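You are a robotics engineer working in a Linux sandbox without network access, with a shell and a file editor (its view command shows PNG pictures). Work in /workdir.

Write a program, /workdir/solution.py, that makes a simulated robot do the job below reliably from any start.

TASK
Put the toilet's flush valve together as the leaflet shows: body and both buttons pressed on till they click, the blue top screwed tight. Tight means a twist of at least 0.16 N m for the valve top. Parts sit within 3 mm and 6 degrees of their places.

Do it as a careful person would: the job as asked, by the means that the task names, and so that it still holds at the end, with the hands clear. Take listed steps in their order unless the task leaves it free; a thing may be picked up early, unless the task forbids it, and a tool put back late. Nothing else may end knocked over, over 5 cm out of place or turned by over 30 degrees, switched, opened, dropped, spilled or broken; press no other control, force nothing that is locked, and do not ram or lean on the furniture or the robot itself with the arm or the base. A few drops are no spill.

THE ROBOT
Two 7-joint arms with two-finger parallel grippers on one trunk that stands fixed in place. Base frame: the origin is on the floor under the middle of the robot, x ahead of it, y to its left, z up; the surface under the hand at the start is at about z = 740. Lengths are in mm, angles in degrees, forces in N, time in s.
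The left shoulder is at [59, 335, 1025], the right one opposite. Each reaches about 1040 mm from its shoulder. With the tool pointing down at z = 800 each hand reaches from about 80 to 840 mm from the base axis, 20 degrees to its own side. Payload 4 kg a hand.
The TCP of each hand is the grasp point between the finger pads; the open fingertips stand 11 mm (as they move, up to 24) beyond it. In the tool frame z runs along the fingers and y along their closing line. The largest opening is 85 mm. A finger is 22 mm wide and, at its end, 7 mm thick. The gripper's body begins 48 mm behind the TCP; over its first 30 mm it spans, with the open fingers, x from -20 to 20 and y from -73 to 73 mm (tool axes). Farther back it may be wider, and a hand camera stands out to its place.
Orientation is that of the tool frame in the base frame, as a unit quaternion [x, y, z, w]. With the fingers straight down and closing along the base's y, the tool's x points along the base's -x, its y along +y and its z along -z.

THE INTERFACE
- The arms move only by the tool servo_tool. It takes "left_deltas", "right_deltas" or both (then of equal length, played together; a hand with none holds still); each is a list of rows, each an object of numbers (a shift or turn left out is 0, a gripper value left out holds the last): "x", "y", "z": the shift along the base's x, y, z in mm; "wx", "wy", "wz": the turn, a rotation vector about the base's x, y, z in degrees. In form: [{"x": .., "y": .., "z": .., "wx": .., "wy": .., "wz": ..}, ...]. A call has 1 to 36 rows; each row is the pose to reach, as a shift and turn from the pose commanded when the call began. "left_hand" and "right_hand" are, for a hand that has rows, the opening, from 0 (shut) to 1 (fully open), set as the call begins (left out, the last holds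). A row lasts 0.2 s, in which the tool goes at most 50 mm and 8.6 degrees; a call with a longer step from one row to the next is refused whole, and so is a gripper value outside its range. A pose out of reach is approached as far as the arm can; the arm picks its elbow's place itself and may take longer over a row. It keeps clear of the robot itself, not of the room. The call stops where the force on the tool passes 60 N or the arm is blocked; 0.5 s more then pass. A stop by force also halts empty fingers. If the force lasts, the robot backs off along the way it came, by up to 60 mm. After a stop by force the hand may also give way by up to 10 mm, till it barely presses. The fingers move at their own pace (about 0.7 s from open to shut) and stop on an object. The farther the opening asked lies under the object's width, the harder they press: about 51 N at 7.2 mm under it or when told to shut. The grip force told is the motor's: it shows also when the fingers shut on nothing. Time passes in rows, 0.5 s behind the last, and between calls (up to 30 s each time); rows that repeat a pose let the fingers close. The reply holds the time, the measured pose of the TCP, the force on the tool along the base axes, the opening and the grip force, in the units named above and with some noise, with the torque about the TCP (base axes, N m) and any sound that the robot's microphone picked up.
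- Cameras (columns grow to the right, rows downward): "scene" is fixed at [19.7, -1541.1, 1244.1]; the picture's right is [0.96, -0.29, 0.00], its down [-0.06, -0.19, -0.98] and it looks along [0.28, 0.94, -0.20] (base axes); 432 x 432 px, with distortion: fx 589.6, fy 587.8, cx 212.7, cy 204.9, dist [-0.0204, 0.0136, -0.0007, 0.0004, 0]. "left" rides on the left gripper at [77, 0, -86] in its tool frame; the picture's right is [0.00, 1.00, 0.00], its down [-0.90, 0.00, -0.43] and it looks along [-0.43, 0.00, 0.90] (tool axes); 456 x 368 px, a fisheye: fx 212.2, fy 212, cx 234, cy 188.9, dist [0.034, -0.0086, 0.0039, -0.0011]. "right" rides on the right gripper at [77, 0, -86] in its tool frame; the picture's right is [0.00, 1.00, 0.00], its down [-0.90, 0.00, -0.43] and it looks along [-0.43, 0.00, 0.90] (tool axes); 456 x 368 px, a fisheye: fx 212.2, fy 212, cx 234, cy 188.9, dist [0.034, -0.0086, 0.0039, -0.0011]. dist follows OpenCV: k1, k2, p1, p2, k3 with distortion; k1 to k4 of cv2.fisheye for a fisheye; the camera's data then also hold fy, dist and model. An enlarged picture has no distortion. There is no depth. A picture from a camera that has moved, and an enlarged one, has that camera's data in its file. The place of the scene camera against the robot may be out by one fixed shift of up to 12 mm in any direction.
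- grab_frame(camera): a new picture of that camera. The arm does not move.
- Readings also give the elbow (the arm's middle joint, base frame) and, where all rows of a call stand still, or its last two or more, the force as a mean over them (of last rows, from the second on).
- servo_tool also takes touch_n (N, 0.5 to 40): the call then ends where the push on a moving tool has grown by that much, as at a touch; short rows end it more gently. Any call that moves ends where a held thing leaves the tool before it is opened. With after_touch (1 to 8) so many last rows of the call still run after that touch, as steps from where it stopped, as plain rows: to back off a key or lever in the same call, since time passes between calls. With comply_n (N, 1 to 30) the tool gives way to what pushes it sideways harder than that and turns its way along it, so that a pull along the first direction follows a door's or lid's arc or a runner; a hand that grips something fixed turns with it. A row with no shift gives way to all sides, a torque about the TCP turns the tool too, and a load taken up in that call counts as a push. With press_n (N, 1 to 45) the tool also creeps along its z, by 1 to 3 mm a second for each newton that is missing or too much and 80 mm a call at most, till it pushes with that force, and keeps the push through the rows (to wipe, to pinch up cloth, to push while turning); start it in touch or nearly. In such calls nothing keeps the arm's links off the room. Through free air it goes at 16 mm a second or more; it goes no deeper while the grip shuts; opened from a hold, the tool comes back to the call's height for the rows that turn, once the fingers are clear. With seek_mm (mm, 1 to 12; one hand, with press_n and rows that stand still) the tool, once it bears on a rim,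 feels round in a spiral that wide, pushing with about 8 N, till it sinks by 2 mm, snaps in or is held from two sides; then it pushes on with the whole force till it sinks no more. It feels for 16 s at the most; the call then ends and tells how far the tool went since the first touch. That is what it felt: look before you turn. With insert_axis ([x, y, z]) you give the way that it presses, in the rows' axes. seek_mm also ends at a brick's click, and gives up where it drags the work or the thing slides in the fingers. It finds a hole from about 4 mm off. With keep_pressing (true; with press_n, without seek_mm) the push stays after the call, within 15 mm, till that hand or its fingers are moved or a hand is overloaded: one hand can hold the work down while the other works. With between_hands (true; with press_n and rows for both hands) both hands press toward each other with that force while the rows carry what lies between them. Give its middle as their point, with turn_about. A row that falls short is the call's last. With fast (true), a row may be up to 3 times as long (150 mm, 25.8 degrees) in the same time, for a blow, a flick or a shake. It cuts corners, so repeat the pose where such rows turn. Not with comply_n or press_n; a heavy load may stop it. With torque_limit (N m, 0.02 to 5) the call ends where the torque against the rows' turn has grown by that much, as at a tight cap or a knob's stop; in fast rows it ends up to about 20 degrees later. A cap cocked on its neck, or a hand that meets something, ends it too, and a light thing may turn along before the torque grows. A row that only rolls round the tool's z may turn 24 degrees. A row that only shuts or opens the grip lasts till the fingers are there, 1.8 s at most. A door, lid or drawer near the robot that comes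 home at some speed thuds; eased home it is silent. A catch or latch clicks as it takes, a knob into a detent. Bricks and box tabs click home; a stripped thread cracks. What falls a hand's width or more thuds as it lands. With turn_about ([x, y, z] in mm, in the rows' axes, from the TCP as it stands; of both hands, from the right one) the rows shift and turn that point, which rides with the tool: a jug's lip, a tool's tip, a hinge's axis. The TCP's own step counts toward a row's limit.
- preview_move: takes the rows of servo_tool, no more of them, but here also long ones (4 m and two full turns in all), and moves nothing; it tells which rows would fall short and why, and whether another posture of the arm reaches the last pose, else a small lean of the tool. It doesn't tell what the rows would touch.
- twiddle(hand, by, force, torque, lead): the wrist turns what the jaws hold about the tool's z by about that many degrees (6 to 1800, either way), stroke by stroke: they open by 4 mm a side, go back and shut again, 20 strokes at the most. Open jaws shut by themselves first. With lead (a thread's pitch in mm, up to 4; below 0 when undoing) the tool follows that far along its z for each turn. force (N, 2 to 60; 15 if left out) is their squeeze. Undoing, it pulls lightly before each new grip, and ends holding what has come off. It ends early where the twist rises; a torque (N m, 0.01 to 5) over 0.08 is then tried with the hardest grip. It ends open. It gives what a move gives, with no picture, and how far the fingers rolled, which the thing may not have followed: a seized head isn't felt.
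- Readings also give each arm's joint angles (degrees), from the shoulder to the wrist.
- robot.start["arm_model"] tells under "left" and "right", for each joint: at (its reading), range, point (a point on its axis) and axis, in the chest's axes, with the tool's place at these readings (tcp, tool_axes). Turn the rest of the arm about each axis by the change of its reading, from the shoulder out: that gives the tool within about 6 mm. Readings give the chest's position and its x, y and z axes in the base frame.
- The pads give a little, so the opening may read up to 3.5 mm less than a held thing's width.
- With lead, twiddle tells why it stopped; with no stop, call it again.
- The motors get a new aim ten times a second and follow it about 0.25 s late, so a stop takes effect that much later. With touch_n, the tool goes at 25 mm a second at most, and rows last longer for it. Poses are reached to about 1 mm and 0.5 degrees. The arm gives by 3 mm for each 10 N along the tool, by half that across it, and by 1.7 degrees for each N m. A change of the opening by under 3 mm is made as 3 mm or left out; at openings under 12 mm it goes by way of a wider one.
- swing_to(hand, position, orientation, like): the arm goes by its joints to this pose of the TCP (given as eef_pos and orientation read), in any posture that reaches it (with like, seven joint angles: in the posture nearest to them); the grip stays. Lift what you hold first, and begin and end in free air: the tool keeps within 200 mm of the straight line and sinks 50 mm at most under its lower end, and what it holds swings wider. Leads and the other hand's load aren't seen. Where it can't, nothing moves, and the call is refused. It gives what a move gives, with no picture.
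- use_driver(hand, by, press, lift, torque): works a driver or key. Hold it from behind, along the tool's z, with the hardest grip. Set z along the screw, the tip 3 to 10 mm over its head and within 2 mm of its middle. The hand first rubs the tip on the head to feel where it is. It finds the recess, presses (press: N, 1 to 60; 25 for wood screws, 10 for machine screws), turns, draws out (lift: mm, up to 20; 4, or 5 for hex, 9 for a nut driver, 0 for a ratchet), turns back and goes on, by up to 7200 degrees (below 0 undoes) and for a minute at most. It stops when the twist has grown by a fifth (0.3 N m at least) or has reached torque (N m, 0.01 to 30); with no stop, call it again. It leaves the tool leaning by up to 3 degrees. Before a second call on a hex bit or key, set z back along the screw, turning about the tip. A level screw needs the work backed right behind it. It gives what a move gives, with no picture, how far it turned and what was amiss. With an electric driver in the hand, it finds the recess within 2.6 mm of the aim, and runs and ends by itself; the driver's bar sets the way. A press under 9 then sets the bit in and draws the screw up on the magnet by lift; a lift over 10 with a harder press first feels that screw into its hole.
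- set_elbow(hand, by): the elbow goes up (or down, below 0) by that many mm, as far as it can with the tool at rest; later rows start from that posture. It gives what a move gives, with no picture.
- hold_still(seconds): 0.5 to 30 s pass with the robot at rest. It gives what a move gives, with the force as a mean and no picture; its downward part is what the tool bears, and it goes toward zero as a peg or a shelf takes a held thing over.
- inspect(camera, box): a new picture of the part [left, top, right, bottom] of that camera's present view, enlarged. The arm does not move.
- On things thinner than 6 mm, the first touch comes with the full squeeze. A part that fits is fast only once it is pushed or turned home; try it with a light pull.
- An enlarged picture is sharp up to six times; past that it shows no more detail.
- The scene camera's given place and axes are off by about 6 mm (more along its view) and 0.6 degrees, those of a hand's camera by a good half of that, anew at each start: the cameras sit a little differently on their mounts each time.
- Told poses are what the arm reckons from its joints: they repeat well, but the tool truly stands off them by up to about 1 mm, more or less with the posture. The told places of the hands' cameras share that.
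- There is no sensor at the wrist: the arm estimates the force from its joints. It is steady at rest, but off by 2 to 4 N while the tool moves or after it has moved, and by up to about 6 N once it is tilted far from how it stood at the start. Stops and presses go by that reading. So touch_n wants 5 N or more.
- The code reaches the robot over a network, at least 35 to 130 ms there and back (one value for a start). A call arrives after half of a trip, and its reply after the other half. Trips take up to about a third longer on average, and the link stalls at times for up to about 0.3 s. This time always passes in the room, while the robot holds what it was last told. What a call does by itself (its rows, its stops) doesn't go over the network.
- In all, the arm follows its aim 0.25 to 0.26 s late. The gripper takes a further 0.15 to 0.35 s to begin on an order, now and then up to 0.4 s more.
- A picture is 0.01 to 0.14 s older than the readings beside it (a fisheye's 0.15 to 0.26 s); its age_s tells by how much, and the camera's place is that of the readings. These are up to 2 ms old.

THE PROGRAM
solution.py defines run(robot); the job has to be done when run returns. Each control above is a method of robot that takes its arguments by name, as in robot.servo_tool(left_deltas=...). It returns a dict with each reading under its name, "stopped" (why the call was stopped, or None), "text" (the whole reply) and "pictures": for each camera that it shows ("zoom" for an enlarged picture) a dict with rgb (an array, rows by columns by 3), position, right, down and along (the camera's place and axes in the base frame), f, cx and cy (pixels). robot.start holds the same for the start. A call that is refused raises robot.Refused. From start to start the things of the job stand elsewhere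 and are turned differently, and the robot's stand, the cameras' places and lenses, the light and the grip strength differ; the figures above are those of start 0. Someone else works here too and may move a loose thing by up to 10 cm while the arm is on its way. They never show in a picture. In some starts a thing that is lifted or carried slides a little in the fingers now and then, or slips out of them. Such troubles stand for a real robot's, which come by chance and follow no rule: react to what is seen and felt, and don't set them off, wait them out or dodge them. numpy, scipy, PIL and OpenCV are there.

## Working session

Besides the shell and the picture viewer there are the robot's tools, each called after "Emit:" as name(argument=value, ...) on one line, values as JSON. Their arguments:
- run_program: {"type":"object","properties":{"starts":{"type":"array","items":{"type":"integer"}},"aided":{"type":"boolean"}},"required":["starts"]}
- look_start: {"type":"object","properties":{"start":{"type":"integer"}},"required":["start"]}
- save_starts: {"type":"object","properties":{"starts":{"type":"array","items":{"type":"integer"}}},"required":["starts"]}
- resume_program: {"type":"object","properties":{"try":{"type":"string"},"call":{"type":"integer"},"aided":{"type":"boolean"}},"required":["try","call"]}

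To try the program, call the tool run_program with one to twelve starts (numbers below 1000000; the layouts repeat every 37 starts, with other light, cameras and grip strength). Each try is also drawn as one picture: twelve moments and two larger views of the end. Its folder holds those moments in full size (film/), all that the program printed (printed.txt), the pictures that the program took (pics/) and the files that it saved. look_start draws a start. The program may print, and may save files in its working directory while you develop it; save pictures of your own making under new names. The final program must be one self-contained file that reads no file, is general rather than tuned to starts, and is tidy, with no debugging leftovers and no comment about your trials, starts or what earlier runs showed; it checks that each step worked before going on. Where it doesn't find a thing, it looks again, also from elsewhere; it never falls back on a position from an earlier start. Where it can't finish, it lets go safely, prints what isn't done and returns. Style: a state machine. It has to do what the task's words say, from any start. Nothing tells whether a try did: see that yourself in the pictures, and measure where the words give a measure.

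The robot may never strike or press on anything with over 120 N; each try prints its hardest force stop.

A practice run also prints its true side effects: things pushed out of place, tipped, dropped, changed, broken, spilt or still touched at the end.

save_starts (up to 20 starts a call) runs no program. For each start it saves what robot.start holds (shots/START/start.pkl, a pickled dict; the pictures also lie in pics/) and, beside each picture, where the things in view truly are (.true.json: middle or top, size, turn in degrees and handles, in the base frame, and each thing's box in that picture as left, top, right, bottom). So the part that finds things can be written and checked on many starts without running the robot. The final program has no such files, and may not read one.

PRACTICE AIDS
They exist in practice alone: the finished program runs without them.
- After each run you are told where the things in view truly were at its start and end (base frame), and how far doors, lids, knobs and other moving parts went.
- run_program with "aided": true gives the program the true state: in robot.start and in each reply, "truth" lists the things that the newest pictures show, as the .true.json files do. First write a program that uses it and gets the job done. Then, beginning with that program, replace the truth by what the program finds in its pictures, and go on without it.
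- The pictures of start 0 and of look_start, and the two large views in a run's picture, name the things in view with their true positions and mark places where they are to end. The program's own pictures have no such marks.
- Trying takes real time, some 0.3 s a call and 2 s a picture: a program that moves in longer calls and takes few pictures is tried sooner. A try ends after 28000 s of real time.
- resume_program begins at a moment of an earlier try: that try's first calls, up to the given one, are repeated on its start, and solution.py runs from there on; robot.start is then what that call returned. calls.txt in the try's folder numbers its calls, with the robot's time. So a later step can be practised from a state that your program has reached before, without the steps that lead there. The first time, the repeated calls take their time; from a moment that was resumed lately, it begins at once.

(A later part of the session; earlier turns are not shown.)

```bash
cd /workdir && cat src/d_vision.py src/g_finding.py
```

```text
# ------------------------------------------------------------------------------------------------------ vision

BINS = 8


class Camera:
    """A fisheye or, for an enlarged picture, a pinhole camera at a pose: right, down and along."""

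    def __init__(self, shot, pose):
        self.pose, self.eye = pose, pose.point
        self.focal = np.array([shot["f"], shot.get("fy", shot["f"])])
        self.centre = np.array([shot["cx"], shot["cy"]])
        self.fisheye = shot["dist"] if shot.get("model") == "fisheye" else None
        self.extent = np.array(shot["rgb"].shape[1::-1])

    def project(self, points):
        local = self.pose.local(points)
        if self.fisheye is None:
            return local[..., :2] / np.maximum(local[..., 2:], 1e-3) * self.focal + self.centre
        off = np.maximum(np.hypot(local[..., 0], local[..., 1]), 1e-9)
        theta = np.minimum(np.arctan2(off, local[..., 2]), 1.4)
        return local[..., :2] * (theta * self.bending(theta) / off)[..., None] * self.focal + self.centre

    def bending(self, theta):
        return np.polyval([*self.fisheye[::-1], 1], theta ** 2)

    def ray(self, pixels):
        xy = (pixels - self.centre) / self.focal
        ahead = np.ones(xy.shape[:-1] + (1,))
        if self.fisheye is not None:
            bent = theta = np.maximum(length(xy), 1e-9)[..., None]
            for _ in range(4):
                theta = bent / self.bending(theta)
            xy, ahead = xy / bent * np.sin(theta), np.cos(theta)
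        return unit(np.concatenate([xy, ahead], -1) @ self.pose.frame.T)

    def scale(self, point):
        """Pixels for a millimetre at a point."""
        depth = length(point - self.eye) if self.fisheye is not None else self.pose.local(point)[2]
        return self.focal[0] / max(depth, 1)

    def cells(self, points):
        """The row and column at which points fall, kept inside the picture."""
        pixels = np.clip(self.project(points) + 0.5, 0, self.extent - 1).astype(int)
        return pixels[..., 1], pixels[..., 0]


def pose_of(shot):
    return Pose(np.array(shot["position"], float), np.column_stack([shot["right"], shot["down"], shot["along"]]))


class Picture(Camera):
    """A hand camera's picture, with its edges and colour maps. The balls (x, y, z, radius) are the hand."""

    def __init__(self, shot, pose, balls=(), gain=1.0):
        super().__init__(shot, pose)
        self.rgb, self.gain, self.balls = shot["rgb"].astype(np.float32), gain, balls

    @cached_property
    def free(self):
        """How far each pixel sees before it meets the hand; zero outside the lens's circle."""
        rays = self.ray(np.indices(self.extent[::-1] // 4 + 1)[::-1].transpose(1, 2, 0) * 4.0)
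        free = np.where(rays @ self.pose.along > 0.48, 1e4, 0)
        for *centre, radius in self.balls:
            offset = centre - self.eye
            if length(offset) > 1.5 * radius:
                covered = rays @ offset > np.sqrt(offset @ offset - radius ** 2)
                free[covered] = np.minimum(free[covered], length(offset))
        rows, columns = (np.indices(self.extent[::-1]) + 2) // 4
        return free[np.minimum(rows, len(free) - 1), np.minimum(columns, free.shape[1] - 1)]

    def shows(self, points):
        rows, columns = self.cells(points)
        inside = (rows > 1) & (columns > 1) & (rows < self.extent[1] - 2) & (columns < self.extent[0] - 2)
        return inside & (self.free[rows, columns] > length(points - self.eye))

    def trace(self, points, directions):
        """Where curve points fall in the picture, and the normals of the curve there."""
        pixels = self.project(points)
        along = unit(self.project(points + 0.05 * directions) - pixels)
        return pixels, along[:, ::-1] * [1, -1]

    @cached_property
    def edges(self):
        """Edge points to a fraction of a pixel, and their normals."""
        image = cv2.GaussianBlur(self.rgb, (0, 0), 0.8 if self.fisheye is not None else 1.2)
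        gx, gy = cv2.Sobel(image, -1, 1, 0) / 8, cv2.Sobel(image, -1, 0, 1) / 8
        xx, xy, yy = (gx * gx).mean(-1), (gx * gy).mean(-1), (gy * gy).mean(-1)
        strength = np.sqrt((xx + yy + np.hypot(xx - yy, 2 * xy)) / 2)
        slope = np.arctan2(2 * xy, xx - yy) / 2
        nx, ny = np.cos(slope), np.sin(slope)
        y, x = np.indices(strength.shape, np.float32)
        ahead, behind = (cv2.remap(strength, x + s * nx, y + s * ny, cv2.INTER_LINEAR) for s in (1, -1))
        contrast = strength / (image.mean(-1) + 60)
        ridge = (strength > ahead) & (strength >= behind) & (contrast > np.clip(3.5 * np.median(contrast), 0.015, 0.03))
        _, labels, stats, _ = cv2.connectedComponentsWithStats(np.uint8(ridge))
        keep = (labels > 0) & (stats[labels, cv2.CC_STAT_AREA] >= 8)
        normals = np.column_stack([nx[keep], ny[keep]])
        offset = (behind - ahead)[keep] / (2 * (ahead + behind - 2 * strength)[keep])
        return np.column_stack([x[keep], y[keep]]) + offset[:, None] * normals, normals

    @cached_property
    def edge_tree(self):
        return cKDTree(self.edges[0])

    @cached_property
    def edge_gaps(self):
        """For each band of directions, the distance from every pixel to the nearest edge that runs that way."""
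        points, normals = self.edges
        x, y = np.clip(np.rint(points).astype(int), 0, self.extent - 1).T
        gaps = []
        for band in range(BINS):
            alike = abs(normals @ heading(180 * band / BINS)[:2]) > np.cos(0.9 * np.pi / BINS)
            blank = np.ones(self.extent[::-1], np.uint8)
            blank[y[alike], x[alike]] = 0
            gaps.append(cv2.distanceTransform(blank, cv2.DIST_L2, 3))
        return np.array(gaps)

    @cached_property
    def tones(self):
        """The logarithms of red, green and blue, with the camera's colour cast taken out."""
        return np.log(cv2.GaussianBlur(self.rgb, (0, 0), 0.7) * self.gain + 6).transpose(2, 0, 1)

    @cached_property
    def colours(self):
        """For each of the parts' colours, how much every pixel looks like it."""
        r, g, b = self.tones
        red, yellow = r - g, g - b
        grey = ramp(red + yellow, 0.42, 0.25) * ramp(red + yellow, -0.55, -0.35)
        return np.array([ramp(red, 0.35, 0.55) * ramp(yellow, 0.1, 0.3),
                         ramp(yellow, 0.55, 0.8) * ramp(red, 0.55, 0.4),
                         ramp(red + yellow, -0.1, -0.35),
                         grey * ramp(g, np.log(45), np.log(85)),
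                         grey * ramp(g, np.log(240), np.log(150)),
                         grey * ramp(g, np.log(150), np.log(95))])

    def agreement(self, sketch, slack, shifts=np.zeros((1, 3))):
        """How well the picture bears out a sketch's edges (within slack pixels) and colours, for each shift.

        Edges count by their length in the picture, and for less where many of them run the same way.
        """
        _, normals = self.trace(sketch.points, sketch.directions)
        bands = np.rint(np.arctan2(normals[:, 1], normals[:, 0]) / np.pi * BINS).astype(int) % BINS
        lengths = length(self.project(sketch.points + sketch.directions) - self.project(sketch.points)) + 1e-6
        weights = lengths / np.sqrt(np.bincount(bands, lengths)[bands])
        gaps = self.edge_gaps[(bands, *self.cells(sketch.points + shifts[:, None]))]
        paint = self.colours[(sketch.colours, *self.cells(sketch.spots + shifts[:, None]))]
        paint = [paint[:, sketch.colours == colour].mean(-1) for colour in set(sketch.colours)]
        edges = ramp(gaps, 1.5 * slack, 0.5 * slack) @ weights / (weights.sum() + 1e-6)
        return sketch.fullness * edges * (0.3 + 0.7 * np.mean(paint or [0.6], axis=0))

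    def pair(self, pixels, normals, gate):
        """Matches curve points with the edge points that are nearest to them and to no other curve."""
        points, edge_normals = self.edges
        if min(len(points), len(pixels)) < 8:
            return np.zeros(0, int), np.zeros((0, 2))
        _, nearest = self.edge_tree.query(pixels, min(len(points), int(6 * gate) + 6))
        offsets = points[nearest] - pixels[:, None]
        cost = np.where(abs((edge_normals[nearest] * normals[:, None]).sum(-1)) > 0.93, length(offsets), np.inf)
        rows = np.flatnonzero(cost.min(1) < gate + 1)
        chosen = nearest[rows, cost[rows].argmin(1)]
        gap = abs(((points[chosen] - pixels[rows]) * normals[rows]).sum(-1))
        _, rivals = cKDTree(pixels).query(points[chosen], 4)
        rival_gap = abs(((points[chosen, None] - pixels[rivals]) * normals[rivals]).sum(-1))
        alike = abs((normals[rivals] * normals[rows, None]).sum(-1)) > 0.93
        keep = ~(alike & (rival_gap < gap[:, None] - 0.7) & (rival_gap < 0.6 * gap[:, None])).any(1)
        return rows[keep], points[chosen[keep]]

    def register(self, sketch, prior, gates):
        """The shift and rotation that lay a sketch on the picture's edges.

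        prior(shift, rotation) gives further residuals, in standard deviations; gates are shrinking pixel distances.
        """
        pivot = sketch.points.sum(axis=0) / max(len(sketch.points), 1)

        def motion(values):
            rotation = rotation_of(values[3:])
            return pivot + values[:3] - rotation @ pivot, rotation

        def residuals(values):
            shift, rotation = motion(values)
            gaps = ((self.project(sketch.points[rows] @ rotation.T + shift) - targets) * normals[rows]).sum(-1)
            return np.concatenate([gaps * weights, prior(shift, rotation)])

        values = np.zeros(6)
        for gate in gates:
            shift, rotation = motion(values)
            pixels, normals = self.trace(sketch.points @ rotation.T + shift, sketch.directions @ rotation.T)
            rows, targets = self.pair(pixels, normals, gate)
            gaps = ((pixels[rows] - targets) * normals[rows]).sum(-1)
            weights = np.clip(1 - (gaps / gate) ** 2, 0, 1) * 30 / gate / np.sqrt(max(len(rows), 50))
            now = residuals(values)
            jacobian = np.column_stack([(residuals(values + step) - now) / 1e-3 for step in 1e-3 * np.eye(6)])
            values = values - np.linalg.solve(jacobian.T @ jacobian + 0.02 * np.eye(6), jacobian.T @ now)
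        return motion(values)


@dataclass
class Sketch:
    """What a thing should look like: points on its edges with their directions, and spots with their colours.

    Its fullness falls below one where too little of the thing is in view to tell.
    """
    points: np.ndarray
    directions: np.ndarray
    spots: np.ndarray = field(default_factory=lambda: np.zeros((0, 3)))
    colours: np.ndarray = field(default_factory=lambda: np.zeros(0, int))
    fullness: float = 1.0


def sketch_of(picture, solid, others=()):
    frame = axes_of(solid.axis, np.cross(solid.axis, picture.eye - solid.foot))
    eye = (picture.eye - solid.foot) @ frame
    points, directions = solid.shape.outline(eye)
    spots, normals, colours = solid.shape.paint
    facing = (normals * unit(eye - spots)).sum(-1) > 0.2
    spots, colours = spots[facing], colours[facing]
    both = solid.foot + np.vstack([points, spots]) @ frame.T
    seen = picture.shows(both)
    for other in (solid, *others):
        seen &= ~other.hides(both, picture.eye)
    on_edge, on_spot = np.split(seen, [len(points)])
    return Sketch(both[:len(points)][on_edge], directions[on_edge] @ frame.T, both[len(points):][on_spot],
                  colours[on_spot], min(on_edge.sum() / 120, 1))


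def refine(picture, solid, off, prior, others):
    """Draws a solid that may be off by so much onto the picture's edges, and scores it."""
    wide = max(4.0, off * picture.scale(solid.middle))
    for gates in (np.geomspace(wide, 2.5, 6), np.geomspace(2.5, 1.3, 4)):
        solid = solid.moved(*picture.register(sketch_of(picture, solid, others),
                                              lambda *motion: prior(solid.moved(*motion)), gates))
    score = picture.agreement(sketch_of(picture, solid, others), 1.5)[0]
    return replace(solid, score=score / (1 + (np.square(prior(solid)).sum() / 40) ** 2))


def best_of(solids):
    return max(solids, key=lambda solid: solid.score)


def fit(picture, guesses, reach, prior, others=(), tries=6, grain=0.06):
    """The best match among guessed solids, each shifted by up to reach along x, y and z and then refined.

    prior(solid) gives residuals in standard deviations. The shifts lie apart by grain, a share of the solid's size.
    """
    ranked = []
    for guess in guesses:
        scale = picture.scale(guess.middle)
        step = max(1.5 / scale, grain * guess.shape.size, reach[0] / 14)
        sight = unit(guess.middle - picture.eye)
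        shifts = lattice(reach, [step, step, max(step, 2)])
        shifts[:, :2] += shifts[:, 2:] * sight[:2] / min(sight[2], -0.5)
        sketch = sketch_of(picture, guess, others)
        thin = len(sketch.points) // 120 + 1
        sketch = Sketch(sketch.points[::thin], sketch.directions[::thin], sketch.spots[::3], sketch.colours[::3],
                        sketch.fullness)
        scores = picture.agreement(sketch, step * scale, shifts) + 1e-6
        ranked += [replace(guess.moved(shifts[best]), score=scores[best])
                   for best in peaks(scores, shifts, max(1, tries // len(guesses)), 1.5 * step)]
    ranked.sort(key=lambda solid: -solid.score)
    return best_of(refine(picture, solid, 1.7 * step, prior, others) for solid in ranked[:tries])


def find_pads(picture, tool, opening):
    """How sure it is that a picture shows the finger pads, and how far they seem shifted from where they are."""
    points, directions = pad_outline(opening)
    sketch = Sketch(tool.world(points), directions @ tool.frame.T)
    shifts = lattice([12, 12, 16], [1, 1, 2]) @ picture.pose.frame.T
    scores = picture.agreement(sketch, picture.scale(tool.point), shifts) + 1e-6
    results = []
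    for start in shifts[peaks(scores, shifts, 4, 2.5)]:
        shift, _ = picture.register(replace(sketch, points=sketch.points + start),
                                    lambda _, turned: 1e5 * (turned - np.eye(3)).ravel(), np.geomspace(8, 1.5, 8))
        results.append((picture.agreement(sketch, 1.5, (start + shift)[None])[0] / 0.72, start + shift))
    return max(results, key=lambda result: result[0])


# -------------------------------------------------------------------------------------------- board and leaflet

LEAFLET_SLOPE = heading(0) * np.cos(np.radians(62)) + UP * np.sin(np.radians(62))
LEAFLET_DRAWINGS = [(160, 48, 13, 30), (80, 48, 13, 30), (-20, 70, 22, 52), (-140, 68, 51, 51), (160, 180, 34, 23),
                    (80, 168, 30, 20), (0, 163, 19, 14), (-78, 165, 23, 16), (-157, 190, 15, 40), (134, 128, 12, 9),
                    (160, 96, 13, 10), (80, 225, 17, 10), (-78, 221, 13, 15), (0, 215, 6, 21)]


def board_border():
    """Points on the board's edges and the directions that lead off it."""
    corners = np.array([[1, 1, 0], [-1, 1, 0], [-1, -1, 0], [1, -1, 0]]) * [*BOARD_HALF, 0]
    points, directions = join([segment(a, b, 25) for a, b in zip(corners, np.roll(corners, -1, 0))])
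    return points, np.cross(directions, UP)


def drawing_borders():
    """Points round the leaflet's drawings and the directions that lead off them, from the middle of its lower edge."""
    face = np.array([heading(90), LEAFLET_SLOPE])
    rings = [(circle(1, 0, 18 / max(a, b))[0][:, :2], np.array([u, v]), np.array([a, b]))
             for u, v, a, b in LEAFLET_DRAWINGS]
    return join([((middle + ring * half) @ face + 2 * UP, unit(ring / half) @ face) for ring, middle, half in rings])


def find_plate(pictures, border, guess, reach, step):
    """How clearly a border is darker inside than outside, at its best pose near a guess. reach, step: x, y, yaw."""
    points, outward = border

    def contrast(moves, gap):
        total, count = np.zeros(len(moves)), np.zeros(len(moves))
        for yaw, picture in product(np.unique(moves[:, 2]), pictures):
            these = moves[:, 2] == yaw
            origins, frame = guess.world(moves[these] * LEVEL)[:, None], turn(UP, yaw) @ guess.frame
            inner, outer = (origins + (points + side * outward) @ frame.T for side in (-gap, gap))
            seen = picture.shows(outer) & picture.shows(inner)
            rise = picture.tones[2][picture.cells(outer)] - picture.tones[2][picture.cells(inner)]
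            total[these] += (np.clip(rise / 0.3, -1, 1) * seen).sum(-1)
            count[these] += seen.sum(-1)
        return total / (count + 0.25 * len(points))

    moves = lattice(reach, step)
    results = []
    for move in moves[peaks(contrast(moves, 0.8 * step[0]) + 1, moves / step, 6, 2)]:
        for share in (0.5, 0.5, 0.25, 0.25, 0.12):
            near = move + lattice([2, 2, 2], [1, 1, 1]) * step * share
            scores = contrast(near, max(3.5, 1.2 * share * step[0]))
            move = near[scores.argmax()]
        results.append((scores.max(), Pose(guess.world(move * LEVEL), turn(UP, move[2]) @ guess.frame)))
    return max(results, key=lambda result: result[0])


# ------------------------------------------------------------------------------------------------ finding parts

REVERSIBLE = (WASHER, FLOAT)
WOOD = np.array([165.0, 135.0, 100.0])
SURE, LIKELY, FAINT = 0.48, 0.33, 0.24


def white_balance(picture, board):
    """Gains that take a camera's colour cast out, from the colour of the board."""
    spots = board.world(lattice([120, 250, 0], [10, 10, 1]))
    gains = WOOD / (np.median(picture.rgb[picture.cells(spots)], axis=0) + 1)
    return np.clip(gains / gains.prod() ** (1 / 3), 0.88, 1.12)


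def likelihood(picture, shape, spots, known):
    """For spots, how rich the picture is around them in edges and in a shape's colours, apart from known solids."""
    cells = picture.cells(spots)
    sizes = 1.7 * shape.size * picture.focal[0] / np.maximum(picture.pose.local(spots)[:, 2], 100)
    windows = np.int32(1.3 ** np.rint(np.log(sizes) / np.log(1.3))) | 1
    unknown = np.ones(picture.extent[::-1], np.uint8)
    for solid in known:
        if picture.shows(solid.skin).any():
            hull = cv2.convexHull(np.int32(picture.project(solid.skin)))
            cv2.polylines(cv2.fillConvexPoly(unknown, hull, 0), [hull], True, 0, 7)

    def share(image):
        means = {window: cv2.blur(np.float32(image) * unknown, (window, window))[cells] for window in set(windows)}
        return sum(mean * (windows == window) for window, mean in means.items())

    edges = np.mean([np.sqrt(ramp(share(gaps < 1) * windows, 0, 2.5)) for gaps in picture.edge_gaps], axis=0)
    colours = [np.sqrt(ramp(share(picture.colours[colour]), 0, 0.4)) for colour in set(shape.paint[2])]
    return edges * (0.2 + np.prod(colours, axis=0) ** (1 / len(colours))) * picture.shows(spots) * unknown[cells]


def resting_poses(shape, spot):
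    """The ways in which a shape may stand, lean or lie at a spot."""
    slender = shape.height > 2.5 * shape.radius
    tilts = (0, 24, 50, 93, 180) if slender else (0, 15, 32, 90, 160, 180)
    tilts = [tilt for tilt in tilts if tilt < 120 or shape not in REVERSIBLE]
    spacing = 15 if slender else 26
    counts = [max(1, round(360 / spacing * np.sin(np.radians(tilt)))) for tilt in tilts]
    return [Solid(shape, spot, turn(heading(360 * index / count), tilt) @ UP).set_on(spot)
            for tilt, count in zip(tilts, counts) for index in range(count)]


def soft(residuals, limit):
    """Residuals that level off, for what is likely but not certain."""
    residuals = np.atleast_1d(residuals)
    return residuals / np.sqrt(1 + residuals @ residuals / limit ** 2)


def at_rest(low, high, propped):
    """A prior for a solid that rests between two heights: likely standing or lying flat, unless it may be propped."""
    def prior(solid):
        bottom, rise = solid.skin[:, 2].min(), solid.axis[2]
        slope = -0.1 if solid.shape is TUBE else 0.0
        lean = solid.axis[:2] / 0.006 if abs(rise) > 0.7 else [(rise - slope) / 0.02, 0]
        return np.concatenate([soft((bottom - np.clip(bottom, low, high)) / 1.0, 5),
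                               soft(lean, 3.8 if propped else 5), [3.0 * (rise < -0.7)]])
    return prior


def near(expected, spread, tilt):
    """A prior for a solid near an expected one; spread is along x, y and z, tilt in degrees."""
    return lambda solid: np.concatenate([(solid.foot - expected.foot) / spread,
                                         np.degrees(solid.axis - expected.axis) / tilt])


def in_hand(tool, expected):
    """A prior for a load: centred between the pads, and likely but not certain to be as it was gripped."""
    def prior(solid):
        held = tool.take(solid)
        return np.concatenate([[held.middle[1] / 0.3, held.axis[1] / 0.008],
                               soft((held.middle - expected.middle) / 2, 3),
                               soft((held.axis - expected.axis) / 0.03, 3)])
    return prior


def find_loose(arm, scene, shape, spot, reach, known=()):
    """The best match for a loose part within reach of a spot, in any pose of rest or in one of the known poses.

    A picture tells the distance poorly, so the match is moved along the line of sight onto the ground that fits it.
    """
    low, high, propped = scene.ground(shape, spot)
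    picture = arm.zoom(spot, shape.size + reach + 4)
    prior, others = at_rest(low, high, propped), scene.neighbours(shape, spot)
    guesses = resting_poses(shape, spot * LEVEL + (low + high) / 2 * UP)
    solid = best_of([fit(picture, guesses, (reach, reach, (high - low) / 2), prior, others, tries=8),
                     *(fit(picture, [guess], (reach, reach, 0), prior, others, tries=2) for guess in known)])
    solid = best_of([solid, fit(picture, [solid], (4, 4, 4), prior, others, tries=3, grain=0.02)])
    if shape in REVERSIBLE and solid.axis[2] < 0:
        solid = replace(solid, foot=solid.at(shape.height), axis=-solid.axis)
    sight, bottom = unit(solid.middle - picture.eye), solid.skin[:, 2].min()
    grounds = [solid.moved((np.clip(bottom, z - 0.8, z + 0.8) - bottom) / min(sight[2], -0.5) * sight)
               for z in ((low, high) if solid.tilt < 3 else (np.clip(bottom, low, high),))]
    return min(grounds, key=lambda stood: length(stood.foot - solid.foot)
               + 20 * ((scene.off_board(stood.foot) < 0) != (stood.foot[2] > (TABLE_Z + BOARD_Z) / 2)))


def find_upright(picture, expected, reach, others, rise=0):
    """The best match for an upright solid within reach of where it is expected, and within rise of that height."""
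    return fit(picture, [expected], (reach, reach, rise), near(expected, [reach, reach, rise + 0.5], rise + 0.5),
               others, grain=0.015)


def find_stems(picture, top, others):
    """The two stems on the valve's top, the large one first."""
    centre = top.at(TOP.height)
    guesses = [Solid(LARGE_STEM, centre + 12 * heading(yaw), UP) for yaw in range(0, 360, 15)]
    large = find_upright(picture, fit(picture, guesses, (2, 2, 0), near(guesses[0], [30, 30, 0.5], 0.5), others),
                         2, others)
    small = Solid(SMALL_STEM, centre - 16 * unit((large.foot - centre) * LEVEL), UP)
    seen = find_upright(picture, small, 1.5, [large, *others])
    return large, seen if seen.score > SURE else small


def find_load(arm):
    """What an arm holds, in its tool's axes: as it was gripped, unless the camera clearly shows that it has shifted.

    A picture tells the distance poorly, so that is settled by taking a load to slide downward sooner than sideways.
    """
    tool, middle, prior = arm.pose, arm.held.middle, in_hand(arm.pose, arm.held)
    turns = [turn(heading(90), degrees) for degrees in (0, 12, -12, 25, -25, 40, -40)]
    guesses = [tool.place(arm.held.moved(middle - turned @ middle, turned)) for turned in turns]
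    picture = arm.zoom(tool.world(middle), arm.held.shape.size + 14)
    seen = best_of([fit(picture, guesses, (8, 8, 8), prior), fit(picture, guesses[:1], (2, 2, 2), prior, grain=0.015)])
    sight = unit(seen.middle - picture.eye)
    weighted = sight * [2, 2, 0.25]
    too_far = np.clip(weighted @ (seen.middle - tool.world(middle)) / (weighted @ sight + 0.25), -3, 3)
    seen = tool.take(seen.moved(-too_far * sight))
    shift = tool.frame @ (seen.foot - arm.held.foot)
    shifted = length(shift * [1, 1, 0.6]) > 1.8 or angle(seen.axis, arm.held.axis) > 4
    return seen if shifted and seen.score > FAINT else arm.held
```

```bash
cd /workdir && cat src/e_arm.py src/f_scene.py
```

```text
# --------------------------------------------------------------------------------------------------------- arm

WRIST = 309.5
STRETCH = (290.0, 718.0)
JOINT_MARGINS = np.array([[6, 6, 6, 14, 6, 6, 6], [6, 6, 6, 4, 6, 6, 6]]).T
PARK_JOINTS = np.array([-18.0, 17.0, 0.0, 82.0, 0.0, 81.0, 108.0])
CROSS = np.cross(np.eye(3)[:, None], np.eye(3)).transpose(0, 2, 1)


class Chain:
    """An arm's joints, and how the robot's controller moves them."""

    def __init__(self, model, chest):
        self.zero = np.array(model["at"])
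        self.low, self.high = (np.array(model["range"]) + JOINT_MARGINS * [1, -1]).T
        self.points, self.axes = chest.world(model["point"]), unit(model["axis"]) @ chest.frame.T
        self.tool = Pose(chest.world(model["tcp"]), chest.frame @ np.array(model["tool_axes"]).T)
        self.shoulder = self.points[1]
        self.skews = np.tensordot(self.axes, CROSS, 1)

    def place(self, joints):
        """The tool's pose, and a point and the axis of each joint."""
        turns = np.radians(joints - self.zero)[:, None, None]
        steps = np.eye(3) + np.sin(turns) * self.skews + (1 - np.cos(turns)) * self.skews @ self.skews
        frame, shift, points, axes = np.eye(3), np.zeros(3), [], []
        for point, axis, step in zip(self.points, self.axes, steps):
            points.append(frame @ point + shift)
            axes.append(frame @ axis)
            frame = frame @ step
            shift = points[-1] - frame @ point
        return Pose(frame @ self.tool.point + shift, frame @ self.tool.frame), np.array(points), np.array(axes)

    def follow(self, joints, path):
        """The joint angles at each pose of a path, or None if they come near a limit or have to race."""
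        low, high, course = np.minimum(self.low, joints - 1), np.maximum(self.high, joints + 1), [joints]
        for pose in path:
            for _ in range(3):
                tool, points, axes = self.place(joints)
                error = [*(pose.point - tool.point) / 300, *np.radians(turn_between(tool.frame, pose.frame))]
                rates = np.hstack([np.cross(axes, tool.point - points) / 300, axes])
                joints = joints + np.degrees(rates @ np.linalg.solve(rates.T @ rates + 1e-3 * np.eye(6), error))
            if (joints < low).any() or (joints > high).any() or abs(joints - course[-1]).max() > 32:
                return None
            course.append(joints)
        return course

    def links(self, joints):
        """Points along the arm from the shoulder to the hand."""
        tool, points, _ = self.place(joints)
        corners = [points[1], points[3], points[5], tool.backed(220).point]
        return np.concatenate([np.linspace(a, b, count + 1)[1:]
                               for a, b, count in zip(corners, corners[1:], (7, 6, 2))])

    def within_reach(self, pose):
        """The pose, drawn level toward the shoulder as far as is needed to reach it."""
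        wrist = pose.backed(WRIST).point - self.shoulder
        reach = np.sqrt(max((STRETCH[1] - 12) ** 2 - wrist[2] ** 2, 0))
        return pose.shifted(-max(length(wrist * LEVEL) - reach, 0) * unit(wrist * LEVEL))

    def strain(self, pose):
        """How awkward a pose is for the arm, from zero up; infinite where it is out of reach."""
        wrist = pose.backed(WRIST).point - self.shoulder
        if not STRETCH[0] < length(wrist) < STRETCH[1]:
            return np.inf
        outward = unit(unit(wrist * LEVEL) + 1.5 * (1 + pose.along[2]) * UP)
        return (ramp(length(wrist), 660, STRETCH[1]) + ramp(length(wrist), 380, STRETCH[0])
                + 1.5 * ramp(angle(pose.frame[:, 0], outward), 90, 170))


@dataclass(frozen=True, eq=False)
class Stance:
    """An arm's present or planned state, beside that of the other arm. What it holds is given in the tool's axes."""
    arm: "Arm"
    pose: Pose
    joints: np.ndarray
    opening: float
    held: Solid = None
    other: "Stance" = None

    def balls(self):
        """The hand and its load in the tool's axes: x, y, z and radius, with the room that each is to keep."""
        balls = hand_balls(round(self.opening))
        balls = np.column_stack([balls[:, :3], balls[:, 3] + balls[:, 4]])
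        return balls if self.held is None else np.vstack([balls, np.pad(self.held.skin, [(0, 0), (0, 1)])])

    def sees(self, points):
        """Which points, in the tool's axes, the camera sees past the hand and its load."""
        balls, rays = hand_balls(round(self.opening)), unit(points - CAMERA_AT)
        balls = balls[length(balls[:, :3] - CAMERA_AT) > 1.5 * balls[:, 3]]
        offsets = balls[:, :3] - CAMERA_AT
        covered = (rays @ offsets.T > np.sqrt(length(offsets) ** 2 - balls[:, 3] ** 2)).any(-1)
        return (rays @ CAMERA_ALONG > 0.77) & ~covered & ~self.held.hides(points, CAMERA_AT)


class Arm:
    """Moves one arm, works its fingers and takes its pictures."""

    def __init__(self, robot, name):
        self.robot, self.name, self.side = robot, name, 1 if name == "left" else -1
        start = robot.start
        self.chain = Chain(start["arm_model"][name],
                           Pose(np.array(start["chest position"]), np.array(start["chest axes"]).T))
        self.held, self.snaps, self.asked = None, 0, FULL_OPENING
        self.read(start)
        self.aim = self.pose
        self.parked = Stance(self, self.chain.place(PARK_JOINTS)[0], PARK_JOINTS, FULL_OPENING)
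        self.lens = start["pictures"][name]
        self.mount = Pose(self.pose.local(self.lens["position"]), self.pose.frame.T @ pose_of(self.lens).frame)
        self.mount_error, self.mount_score, self.gain = np.zeros(3), 0.0, 1.0

    def read(self, reply):
        point, orientation, force, joints, self.opening = (
            reply[f"{self.name}_{key}"] for key in ("eef_pos", "orientation", "wrist_force", "joint angles", "opening"))
        self.pose = Pose(np.array(point), Rotation.from_quat(orientation).as_matrix())
        self.force, self.joints = np.array(force), np.array(joints)
        self.snaps += any("snap" in line for line in reply["text"].splitlines() if line.startswith("heard"))
        return reply

    @property
    def stance(self):
        return Stance(self, self.aim, self.joints, self.opening, self.held)

    @property
    def pinching(self):
        """Whether something keeps the fingers from the opening asked."""
        return self.opening > self.asked + 1.4

    def rows(self, path):
        return {f"{self.name}_deltas": [
            dict(zip(("x", "y", "z", "wx", "wy", "wz"),
                     map(float, [*pose.point - self.aim.point, *turn_between(self.aim.frame, pose.frame)])))
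            for pose in path]}

    def servo(self, path, **options):
        """Plays one call's poses and tells why they were stopped, if they were."""
        stopped = self.read(self.robot.servo_tool(**self.rows(path), **options))["stopped"]
        self.aim = self.pose if stopped else path[-1]
        if stopped and "left the tool" in stopped and self.held is None:
            return self.servo(path[np.argmin([self.pose.gap(pose) for pose in path]):], **options)
        return stopped

    def travel(self, path):
        """Follows a path through free air."""
        path = path + path[-1:]
        for start in range(0, len(path), 20):
            stretch = path[start:start + 20]
            if "fall short" in self.robot.preview_move(**self.rows(stretch))["text"]:
                raise Setback(f"the {self.name} arm cannot follow its path")
            if self.servo(stretch) or self.pose.gap(self.aim) > 12:
                self.aim = self.pose
                raise Setback(f"the {self.name} arm was stopped on its way")
        self.settle(0.3)

    def settle(self, share):
        """Brings the reckoned aim toward the measured pose, to which it is close whenever nothing is touched."""
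        turned = rotation_of(share * turn_between(self.aim.frame, self.pose.frame))
        self.aim = Pose(self.aim.point + share * (self.pose.point - self.aim.point), turned @ self.aim.frame)

    def step(self, pose):
        """A short straight move into free air, which may begin in touch with something."""
        if self.servo(self.aim.line(pose) + [pose]):
            raise Setback(f"the {self.name} hand was stopped")
        self.settle(1.0 if self.pose.gap(pose) > 3 else 0.0)

    def feel(self, pose, force=6.5):
        """Goes slowly and straight toward a pose, and tells whether it was stopped by a touch."""
        start, way = self.aim.point, unit(pose.point - self.aim.point)
        points = np.linspace(start, pose.point, int(length(pose.point - start) / 3) + 2)[1:]
        for first in range(0, len(points), 36):
            if self.servo([Pose(point, pose.frame) for point in points[first:first + 36]], touch_n=force):
                self.aim = Pose(start + (self.pose.point - start) @ way * way, pose.frame)
                return True
        return False

    def seek(self):
        """Feels round for the way down from a rim on which the load bears."""
        self.servo([self.aim] * 2, press_n=8, seek_mm=2.5, insert_axis=[0, 0, -1])
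        self.aim = self.pose

    def push(self, depth, point):
        """Presses deeper along the tool, against its drift off a point, and tells whether it can press harder."""
        drift = self.pose.frame @ (self.pose.local(point) * LEVEL)
        pose = self.aim.backed(-depth).shifted(0.7 * drift)
        return not self.servo([pose, pose]) and length(self.force) < 52

    def grip(self, opening):
        self.asked = float(np.clip(opening, 0, FULL_OPENING))
        self.servo([self.aim], **{f"{self.name}_hand": self.asked / FULL_OPENING})

    def pause(self):
        self.read(self.robot.hold_still(seconds=0.5))

    def screw(self, degrees, lead, torque):
        """Turns what lies between the fingers, and tells whether the twist rose to the torque."""
        reply = self.read(self.robot.twiddle(hand=self.name, by=degrees, lead=lead, torque=torque, force=20))
        self.aim, self.asked = self.pose, self.opening
        return "rose to the torque" in reply["text"]

    def swing(self, stance):
        self.read(self.robot.swing_to(hand=self.name, position=stance.pose.point.tolist(), like=stance.joints.tolist(),
                                      orientation=Rotation.from_matrix(stance.pose.frame).as_quat().tolist()))
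        self.aim = self.pose

    def picture(self, shot):
        balls = hand_balls(round(self.opening))
        return Picture(shot, pose_of(shot).shifted(self.pose.frame @ self.mount_error),
                       np.column_stack([self.pose.world(balls[:, :3]), balls[:, 3] + 0.5]), self.gain)

    def look(self):
        return self.picture(self.robot.grab_frame(camera=self.name)["pictures"][self.name])

    def zoom(self, point, radius):
        """An enlarged picture of what lies within a radius of a point."""
        camera = Camera(self.lens, Pose(self.pose.world(self.mount.point + self.mount_error),
                                        self.pose.frame @ self.mount.frame))
        half = np.clip(camera.focal[0] * np.arctan(radius / length(point - camera.eye)), 38, 170)
        middle = np.clip(camera.project(point), half, camera.extent - half)
        box = np.rint([*middle - half, *middle + half]).astype(int).tolist()
        return self.picture(self.robot.inspect(camera=self.name, box=box)["pictures"]["zoom"])

    def calibrate(self):
        """Measures where the camera truly sits, from where it sees the finger pads, until that is sure."""
        if self.mount_score < 0.75:
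            self.grip(50)
            score, shift = find_pads(self.zoom(self.pose.world([0, 0, 5]), 45), self.pose, self.opening)
            if score > max(self.mount_score, 0.5):
                self.mount_score, self.mount_error = score, self.mount_error - shift @ self.pose.frame


# ---------------------------------------------------------------------------------------------------- planning

TRAVEL_ROOM = 12.0
LINK_RADIUS = 62.0
RELEASE = 12.0
GRAZE = -1.2
WORKING_REACH = 660.0
PEG_AT = (-70, 120, 0)


def cramp(room):
    """The cost of a tight clearance."""
    return ramp(room, 5, 0) + 6 * ramp(room, 0.8, GRAZE)


def cheapest(options, count):
    """The choices with the lowest finite costs, from pairs of cost and choice."""
    return [choice for cost, choice in sorted(options, key=lambda option: option[0])[:count] if cost < np.inf]


@dataclass(frozen=True)
class Grip:
    """A way to hold a solid.

    The fingers come with an opening, cross its axis at a height, pass it by depth and shut to its width.
    The tool leans away from the axis, with the camera toward the solid's top if lean is above zero.
    """
    width: float
    opening: float
    height: float
    depth: float
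    lean: float = 0.0
    cost: float = 0.0

    def pose(self, solid, side):
        """The tool's pose with the fingers closing as nearly as possible along side."""
        x, side, axis = axes_of(solid.axis, side).T
        along = -np.cos(np.radians(self.lean)) * axis - np.sin(np.radians(self.lean)) * x
        return Pose(solid.at(self.height) + (self.depth - tip_reach(self.width)) * along, axes_of(along, side))


@dataclass(frozen=True, eq=False)
class Goal:
    """A spot for a load, which is lowered from entry above it, onto a target or tilted by up to slack."""
    spot: np.ndarray
    entry: float
    target: Solid = None
    slack: float = 0.0
    cost: float = 0.0

    def pose(self, held, side):
        """The tool's pose that sets the load there, with the fingers closing along side."""
        upward = turn(np.cross(held.axis, -UP), min(self.slack, angle(held.axis, -UP))) @ held.axis
        frame = axes_of(UP, side) @ axes_of(upward, heading(90)).T
        turned = held.moved(np.zeros(3), frame)
        return Pose(turned.set_on(self.spot).foot - turned.foot, frame)

    def over(self, pose):
        return pose.shifted(self.entry * UP)

    def lookouts(self, stance, pose):
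        """Poses at the height of entry from which the camera sees the target whole and aslant, the best first."""
        def cost(lookout):
            slant = angle(lookout.world(CAMERA_AT) - self.target.middle, UP)
            return (length((lookout.point - pose.point) * LEVEL) / 500 + 0.5 * ramp(slant, 22, 10)
                    - stance.sees(lookout.local(self.target.skin)).mean())

        if self.target is None:
            return [self.over(pose)]
        poses = [self.over(pose).shifted(shift) for shift in lattice([160, 160, 0], [32, 32, 1])]
        return sorted(poses, key=cost)[:4]


def standoff(pose, *solids):
    """The pose backed off so far that the camera sees the whole of each solid past the fingertips."""
    return pose.backed(max(30, *(52 - pose.local(solid.skin)[:, 2].min() for solid in solids)))


class Scene:
    """What stands on the table, and the ways that the arms can take among it."""

    def __init__(self, shoulders, board, leaflet):
        self.shoulders, self.board, self.leaflet = shoulders, board, leaflet
        self.things = {PEG: Solid(PEG, board.world(PEG_AT), UP)}

    def off_board(self, points):
        """How far points lie beyond the board's edges; below zero on it."""
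        return outside(*np.moveaxis(abs(self.board.local(points)[..., :2]) - BOARD_HALF, -1, 0))

    def off_leaflet(self, points):
        x, y, z = np.moveaxis(self.leaflet.local(points), -1, 0)
        return outside(np.maximum(z * LEAFLET_SLOPE[0] - x * LEAFLET_SLOPE[2] - 4, np.maximum(z - 272, x - 205)),
                       abs(y) - 218)

    def neighbours(self, shape, point):
        return [solid for key, solid in self.things.items() if key is not shape and length(solid.middle - point) < 160]

    def ground(self, shape, spot):
        """The heights between which a shape rests at a spot, and whether something may prop it up there."""
        if shape is WASHER and length((spot - self.things[PEG].foot) * LEVEL) < 25:
            return BOARD_Z + 8, BOARD_Z + 8, False
        off, size = self.off_board(spot), shape.size + 8
        propped = abs(off) < size or self.off_leaflet(spot) < size
        return BOARD_Z if off < -size else TABLE_Z, BOARD_Z if off < size else TABLE_Z, propped

    def handy(self, spots):
        """Whether the valve can be built at spots: well on the board, and within one arm's reach up to its top."""
        reach = np.min([length((spots - shoulder) * LEVEL) for shoulder in self.shoulders], axis=0)
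        return (reach < WORKING_REACH) & (self.off_board(spots) < -35)

    def free_spots(self, shape, near, pull):
        """Clear and handy spots for a shape, as cost and spot. Each pull of distance from near costs one more."""
        spots = self.board.world(lattice([110, 240, 0], [10, 10, 1]))
        others = [solid.distance(spots + 8 * UP) for key, solid in self.things.items() if key is not shape]
        gaps = np.min([self.off_leaflet(spots), *others], axis=0) - shape.size
        far = np.max([length((spots - shoulder) * LEVEL) for shoulder in self.shoulders], axis=0)
        costs = (length((spots - near) * LEVEL) / pull + 2 * ramp(gaps, 90, 20) + 3 * ramp(far, 630, 760)
                 + 1.5 * ramp(self.off_board(spots), -80, -30))
        merits = (gaps > 20) * self.handy(spots) / (1 + costs)
        return [(costs[best], spots[best]) for best in peaks(merits, spots, 6, 55)]

    def distance(self, points, without=()):
        """From points to the nearest thing. Whatever lies beyond the table, ahead or left, is taken to be tall."""
        x, y, _ = np.moveaxis(self.board.local(points), -1, 0)
        z = points[..., 2]
        trunk = outside(length(points[..., :2]) - 110, z - 1100)
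        beyond = outside(np.minimum(400 - x, 500 - y), z - 950)
        board = outside(self.off_board(points) - 2, z - BOARD_Z)
        low, high = points.reshape(-1, 3).min(0), points.reshape(-1, 3).max(0)
        near = [solid.distance(points) for key, solid in self.things.items() if key not in without
                and length(solid.middle - np.clip(solid.middle, low, high)) < solid.shape.size + 90]
        return np.min([z - TABLE_Z, board, trunk, beyond, self.off_leaflet(points), *near], axis=0)

    def room(self, stance, poses, without=()):
        """The clearance of the hand and its load at each of the poses."""
        balls = stance.balls()
        points = np.array([pose.world(balls[:, :3]) for pose in poses])
        return (self.distance(points, without) - balls[:, 3]).min(-1)

    @staticmethod
    def room_between_arms(stance, path, links):
        other = stance.other
        hand, other_hand = stance.balls(), other.balls()
        mine = [(np.concatenate([pose.world(hand[:, :3]) for pose in path]), np.tile(hand[:, 3], len(path))),
                (links, LINK_RADIUS)]
        theirs = [(other.pose.world(other_hand[:, :3]), other_hand[:, 3]),
                  (other.arm.chain.links(other.joints), LINK_RADIUS - 10)]
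        return min(((cdist(a, b) - b_radii).min(1) - a_radii).min() for a, a_radii in mine for b, b_radii in theirs)

    def follow(self, stance, path, room=None):
        """The stance after a path, or None if the arm can't take it. With room, the hand has to keep so much."""
        if room is not None:
            balls = stance.balls()
            points = np.array([pose.world(balls[:, :3]) for pose in [stance.pose, *path]])
            gaps = self.distance(np.linspace(points[1:], points[:-1], 3, endpoint=False)) - balls[:, 3]
            if gaps.min() < min(room, self.room(stance, [stance.pose])[0] - 0.5):
                return None
        course = stance.arm.chain.follow(stance.joints, path)
        if course is None:
            return None
        links = np.concatenate([stance.arm.chain.links(joints) for joints in course[:0:-2]])
        if self.distance(links).min() < LINK_RADIUS or self.room_between_arms(stance, path[::-2], links) < 2:
            return None
        return replace(stance, pose=path[-1], joints=course[-1])

    def route(self, stance, goal):
        """The lowest free path to a pose, up, over and down as needed, and the stance after it; or None."""
        start, chain = stance.pose, stance.arm.chain
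        room = min(TRAVEL_ROOM, self.room(stance, [goal])[0] - 0.5)
        if room < TRAVEL_ROOM / 2:
            return None
        low, high = sorted([start.point[2], goal.point[2]])
        if stance.held is None and length((goal.point - start.point) * LEVEL) > 60:
            low = max(low, 875)
        heights = np.unique([low, low + 60, *np.maximum(high + np.array([0, 30, 65, 110, 170]), low)])
        for long_way, height in product((False, True), heights):
            first, last = (chain.within_reach(end.shifted((height - end.point[2]) * UP))
                           if height > end.point[2] + 1 else end for end in (start, goal))
            path = first.line(last, long_way)
            path = (start.line(first) + [first]) * (first is not start) + path
            path += ([last] + last.line(goal)) * (last is not goal)
            if end := self.follow(stance, path, room):
                return path, end
        return None

    def vantage(self, stance, target, distance):
        """A path to a pose from which the camera looks down at a target, or None."""
        chain, options = stance.arm.chain, []
        for yaw in range(0, 360, 15):
            frame = turn(UP, yaw) @ DOWN
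            eye = target + distance * unit(UP + 0.2 * frame[:, 0])
            pose = chain.within_reach(Pose(eye - frame @ CAMERA_AT, frame))
            x, y, z = pose.local(target) - CAMERA_AT
            cost = 6 * abs(x / z + 0.2) + 2 * abs(y / z) + chain.strain(pose) + stance.pose.gap(pose) / 400
            options.append((cost, pose))
        return next((way[0] for pose in cheapest(options, 10) if (way := self.route(stance, pose))), None)

    def grip_room(self, stance, shape, grip, poses):
        """The clearance of the open hand at each pose, and of the shut hand from all but the thing it takes."""
        return np.minimum(self.room(replace(stance, opening=grip.opening), poses),
                          self.room(replace(stance, opening=grip.width), poses, [shape]))

    def grasps(self, stance, shape, grips):
        """The best grip on a thing for each orientation of the tool, as cost, grip and pose."""
        solid, chain, best = self.things[shape], stance.arm.chain, {}
        sides = solid.pose.world([heading(90 + spin) for spin in range(0, 360, 15)]) - solid.foot
        for grip in grips:
            options = [(spin, grip.pose(solid, side)) for spin, side in enumerate(sides) if abs(side[2]) < 0.6]
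            options = [(spin, pose) for spin, pose in options if pose.along[2] < 0]
            rooms = self.grip_room(stance, shape, grip, [pose for _, pose in options]) if options else []
            for (spin, pose), room in zip(options, rooms):
                cost = grip.cost + (angle(pose.along, -UP) / 45) ** 2 + 2 * abs(pose.frame[2, 1]) + cramp(room)
                if room > GRAZE and cost < best.get((grip.lean, spin), [np.inf])[0]:
                    best[grip.lean, spin] = cost, grip, pose
        return [(cost + chain.strain(standoff(pose, solid)) + chain.strain(pose) + stance.pose.gap(pose) / 600,
                 grip, pose) for cost, grip, pose in best.values()]

    def lift(self, stance):
        """The stance straight above, in which a load that has just been gripped is free; or None."""
        for rise in (24, 40, 60, 100, 130):
            pose = stance.pose.shifted(rise * UP)
            if self.room(stance, [pose])[0] > TRAVEL_ROOM + 2:
                return self.follow(stance, stance.pose.line(pose))
        return None

    def release_room(self, stance, poses):
        """The clearance of the hand at each pose, both shut on its load and opened to let it go."""
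        return np.min([self.room(replace(stance, opening=stance.opening + more, held=None), poses)
                       for more in (0, RELEASE)], axis=0)

    def delivery(self, stance, goals, least_room=GRAZE):
        """A path to a lookout for the easiest of the goals, and that goal; or None."""
        chain = stance.arm.chain
        choices = [(goal, goal.pose(stance.held, heading(yaw))) for goal, yaw in product(goals, range(0, 360, 15))]
        rooms = self.release_room(stance, [pose for _, pose in choices]) if choices else []
        options = [(goal.cost + chain.strain(goal.over(pose)) + chain.strain(pose) + stance.pose.gap(pose) / 400
                    + cramp(room), (goal, pose)) for (goal, pose), room in zip(choices, rooms) if room > least_room]
        for goal, pose in cheapest(options, 6):
            for lookout in goal.lookouts(stance, pose):
                way = chain.strain(lookout) < np.inf and self.route(stance, lookout)
                above = way and self.follow(way[1], lookout.line(goal.over(pose)), TRAVEL_ROOM / 2)
                away = standoff(pose, pose.place(stance.held))
                if above and self.follow(above, above.pose.line(pose) + pose.line(away)):
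                    return way[0], goal
        return None
```

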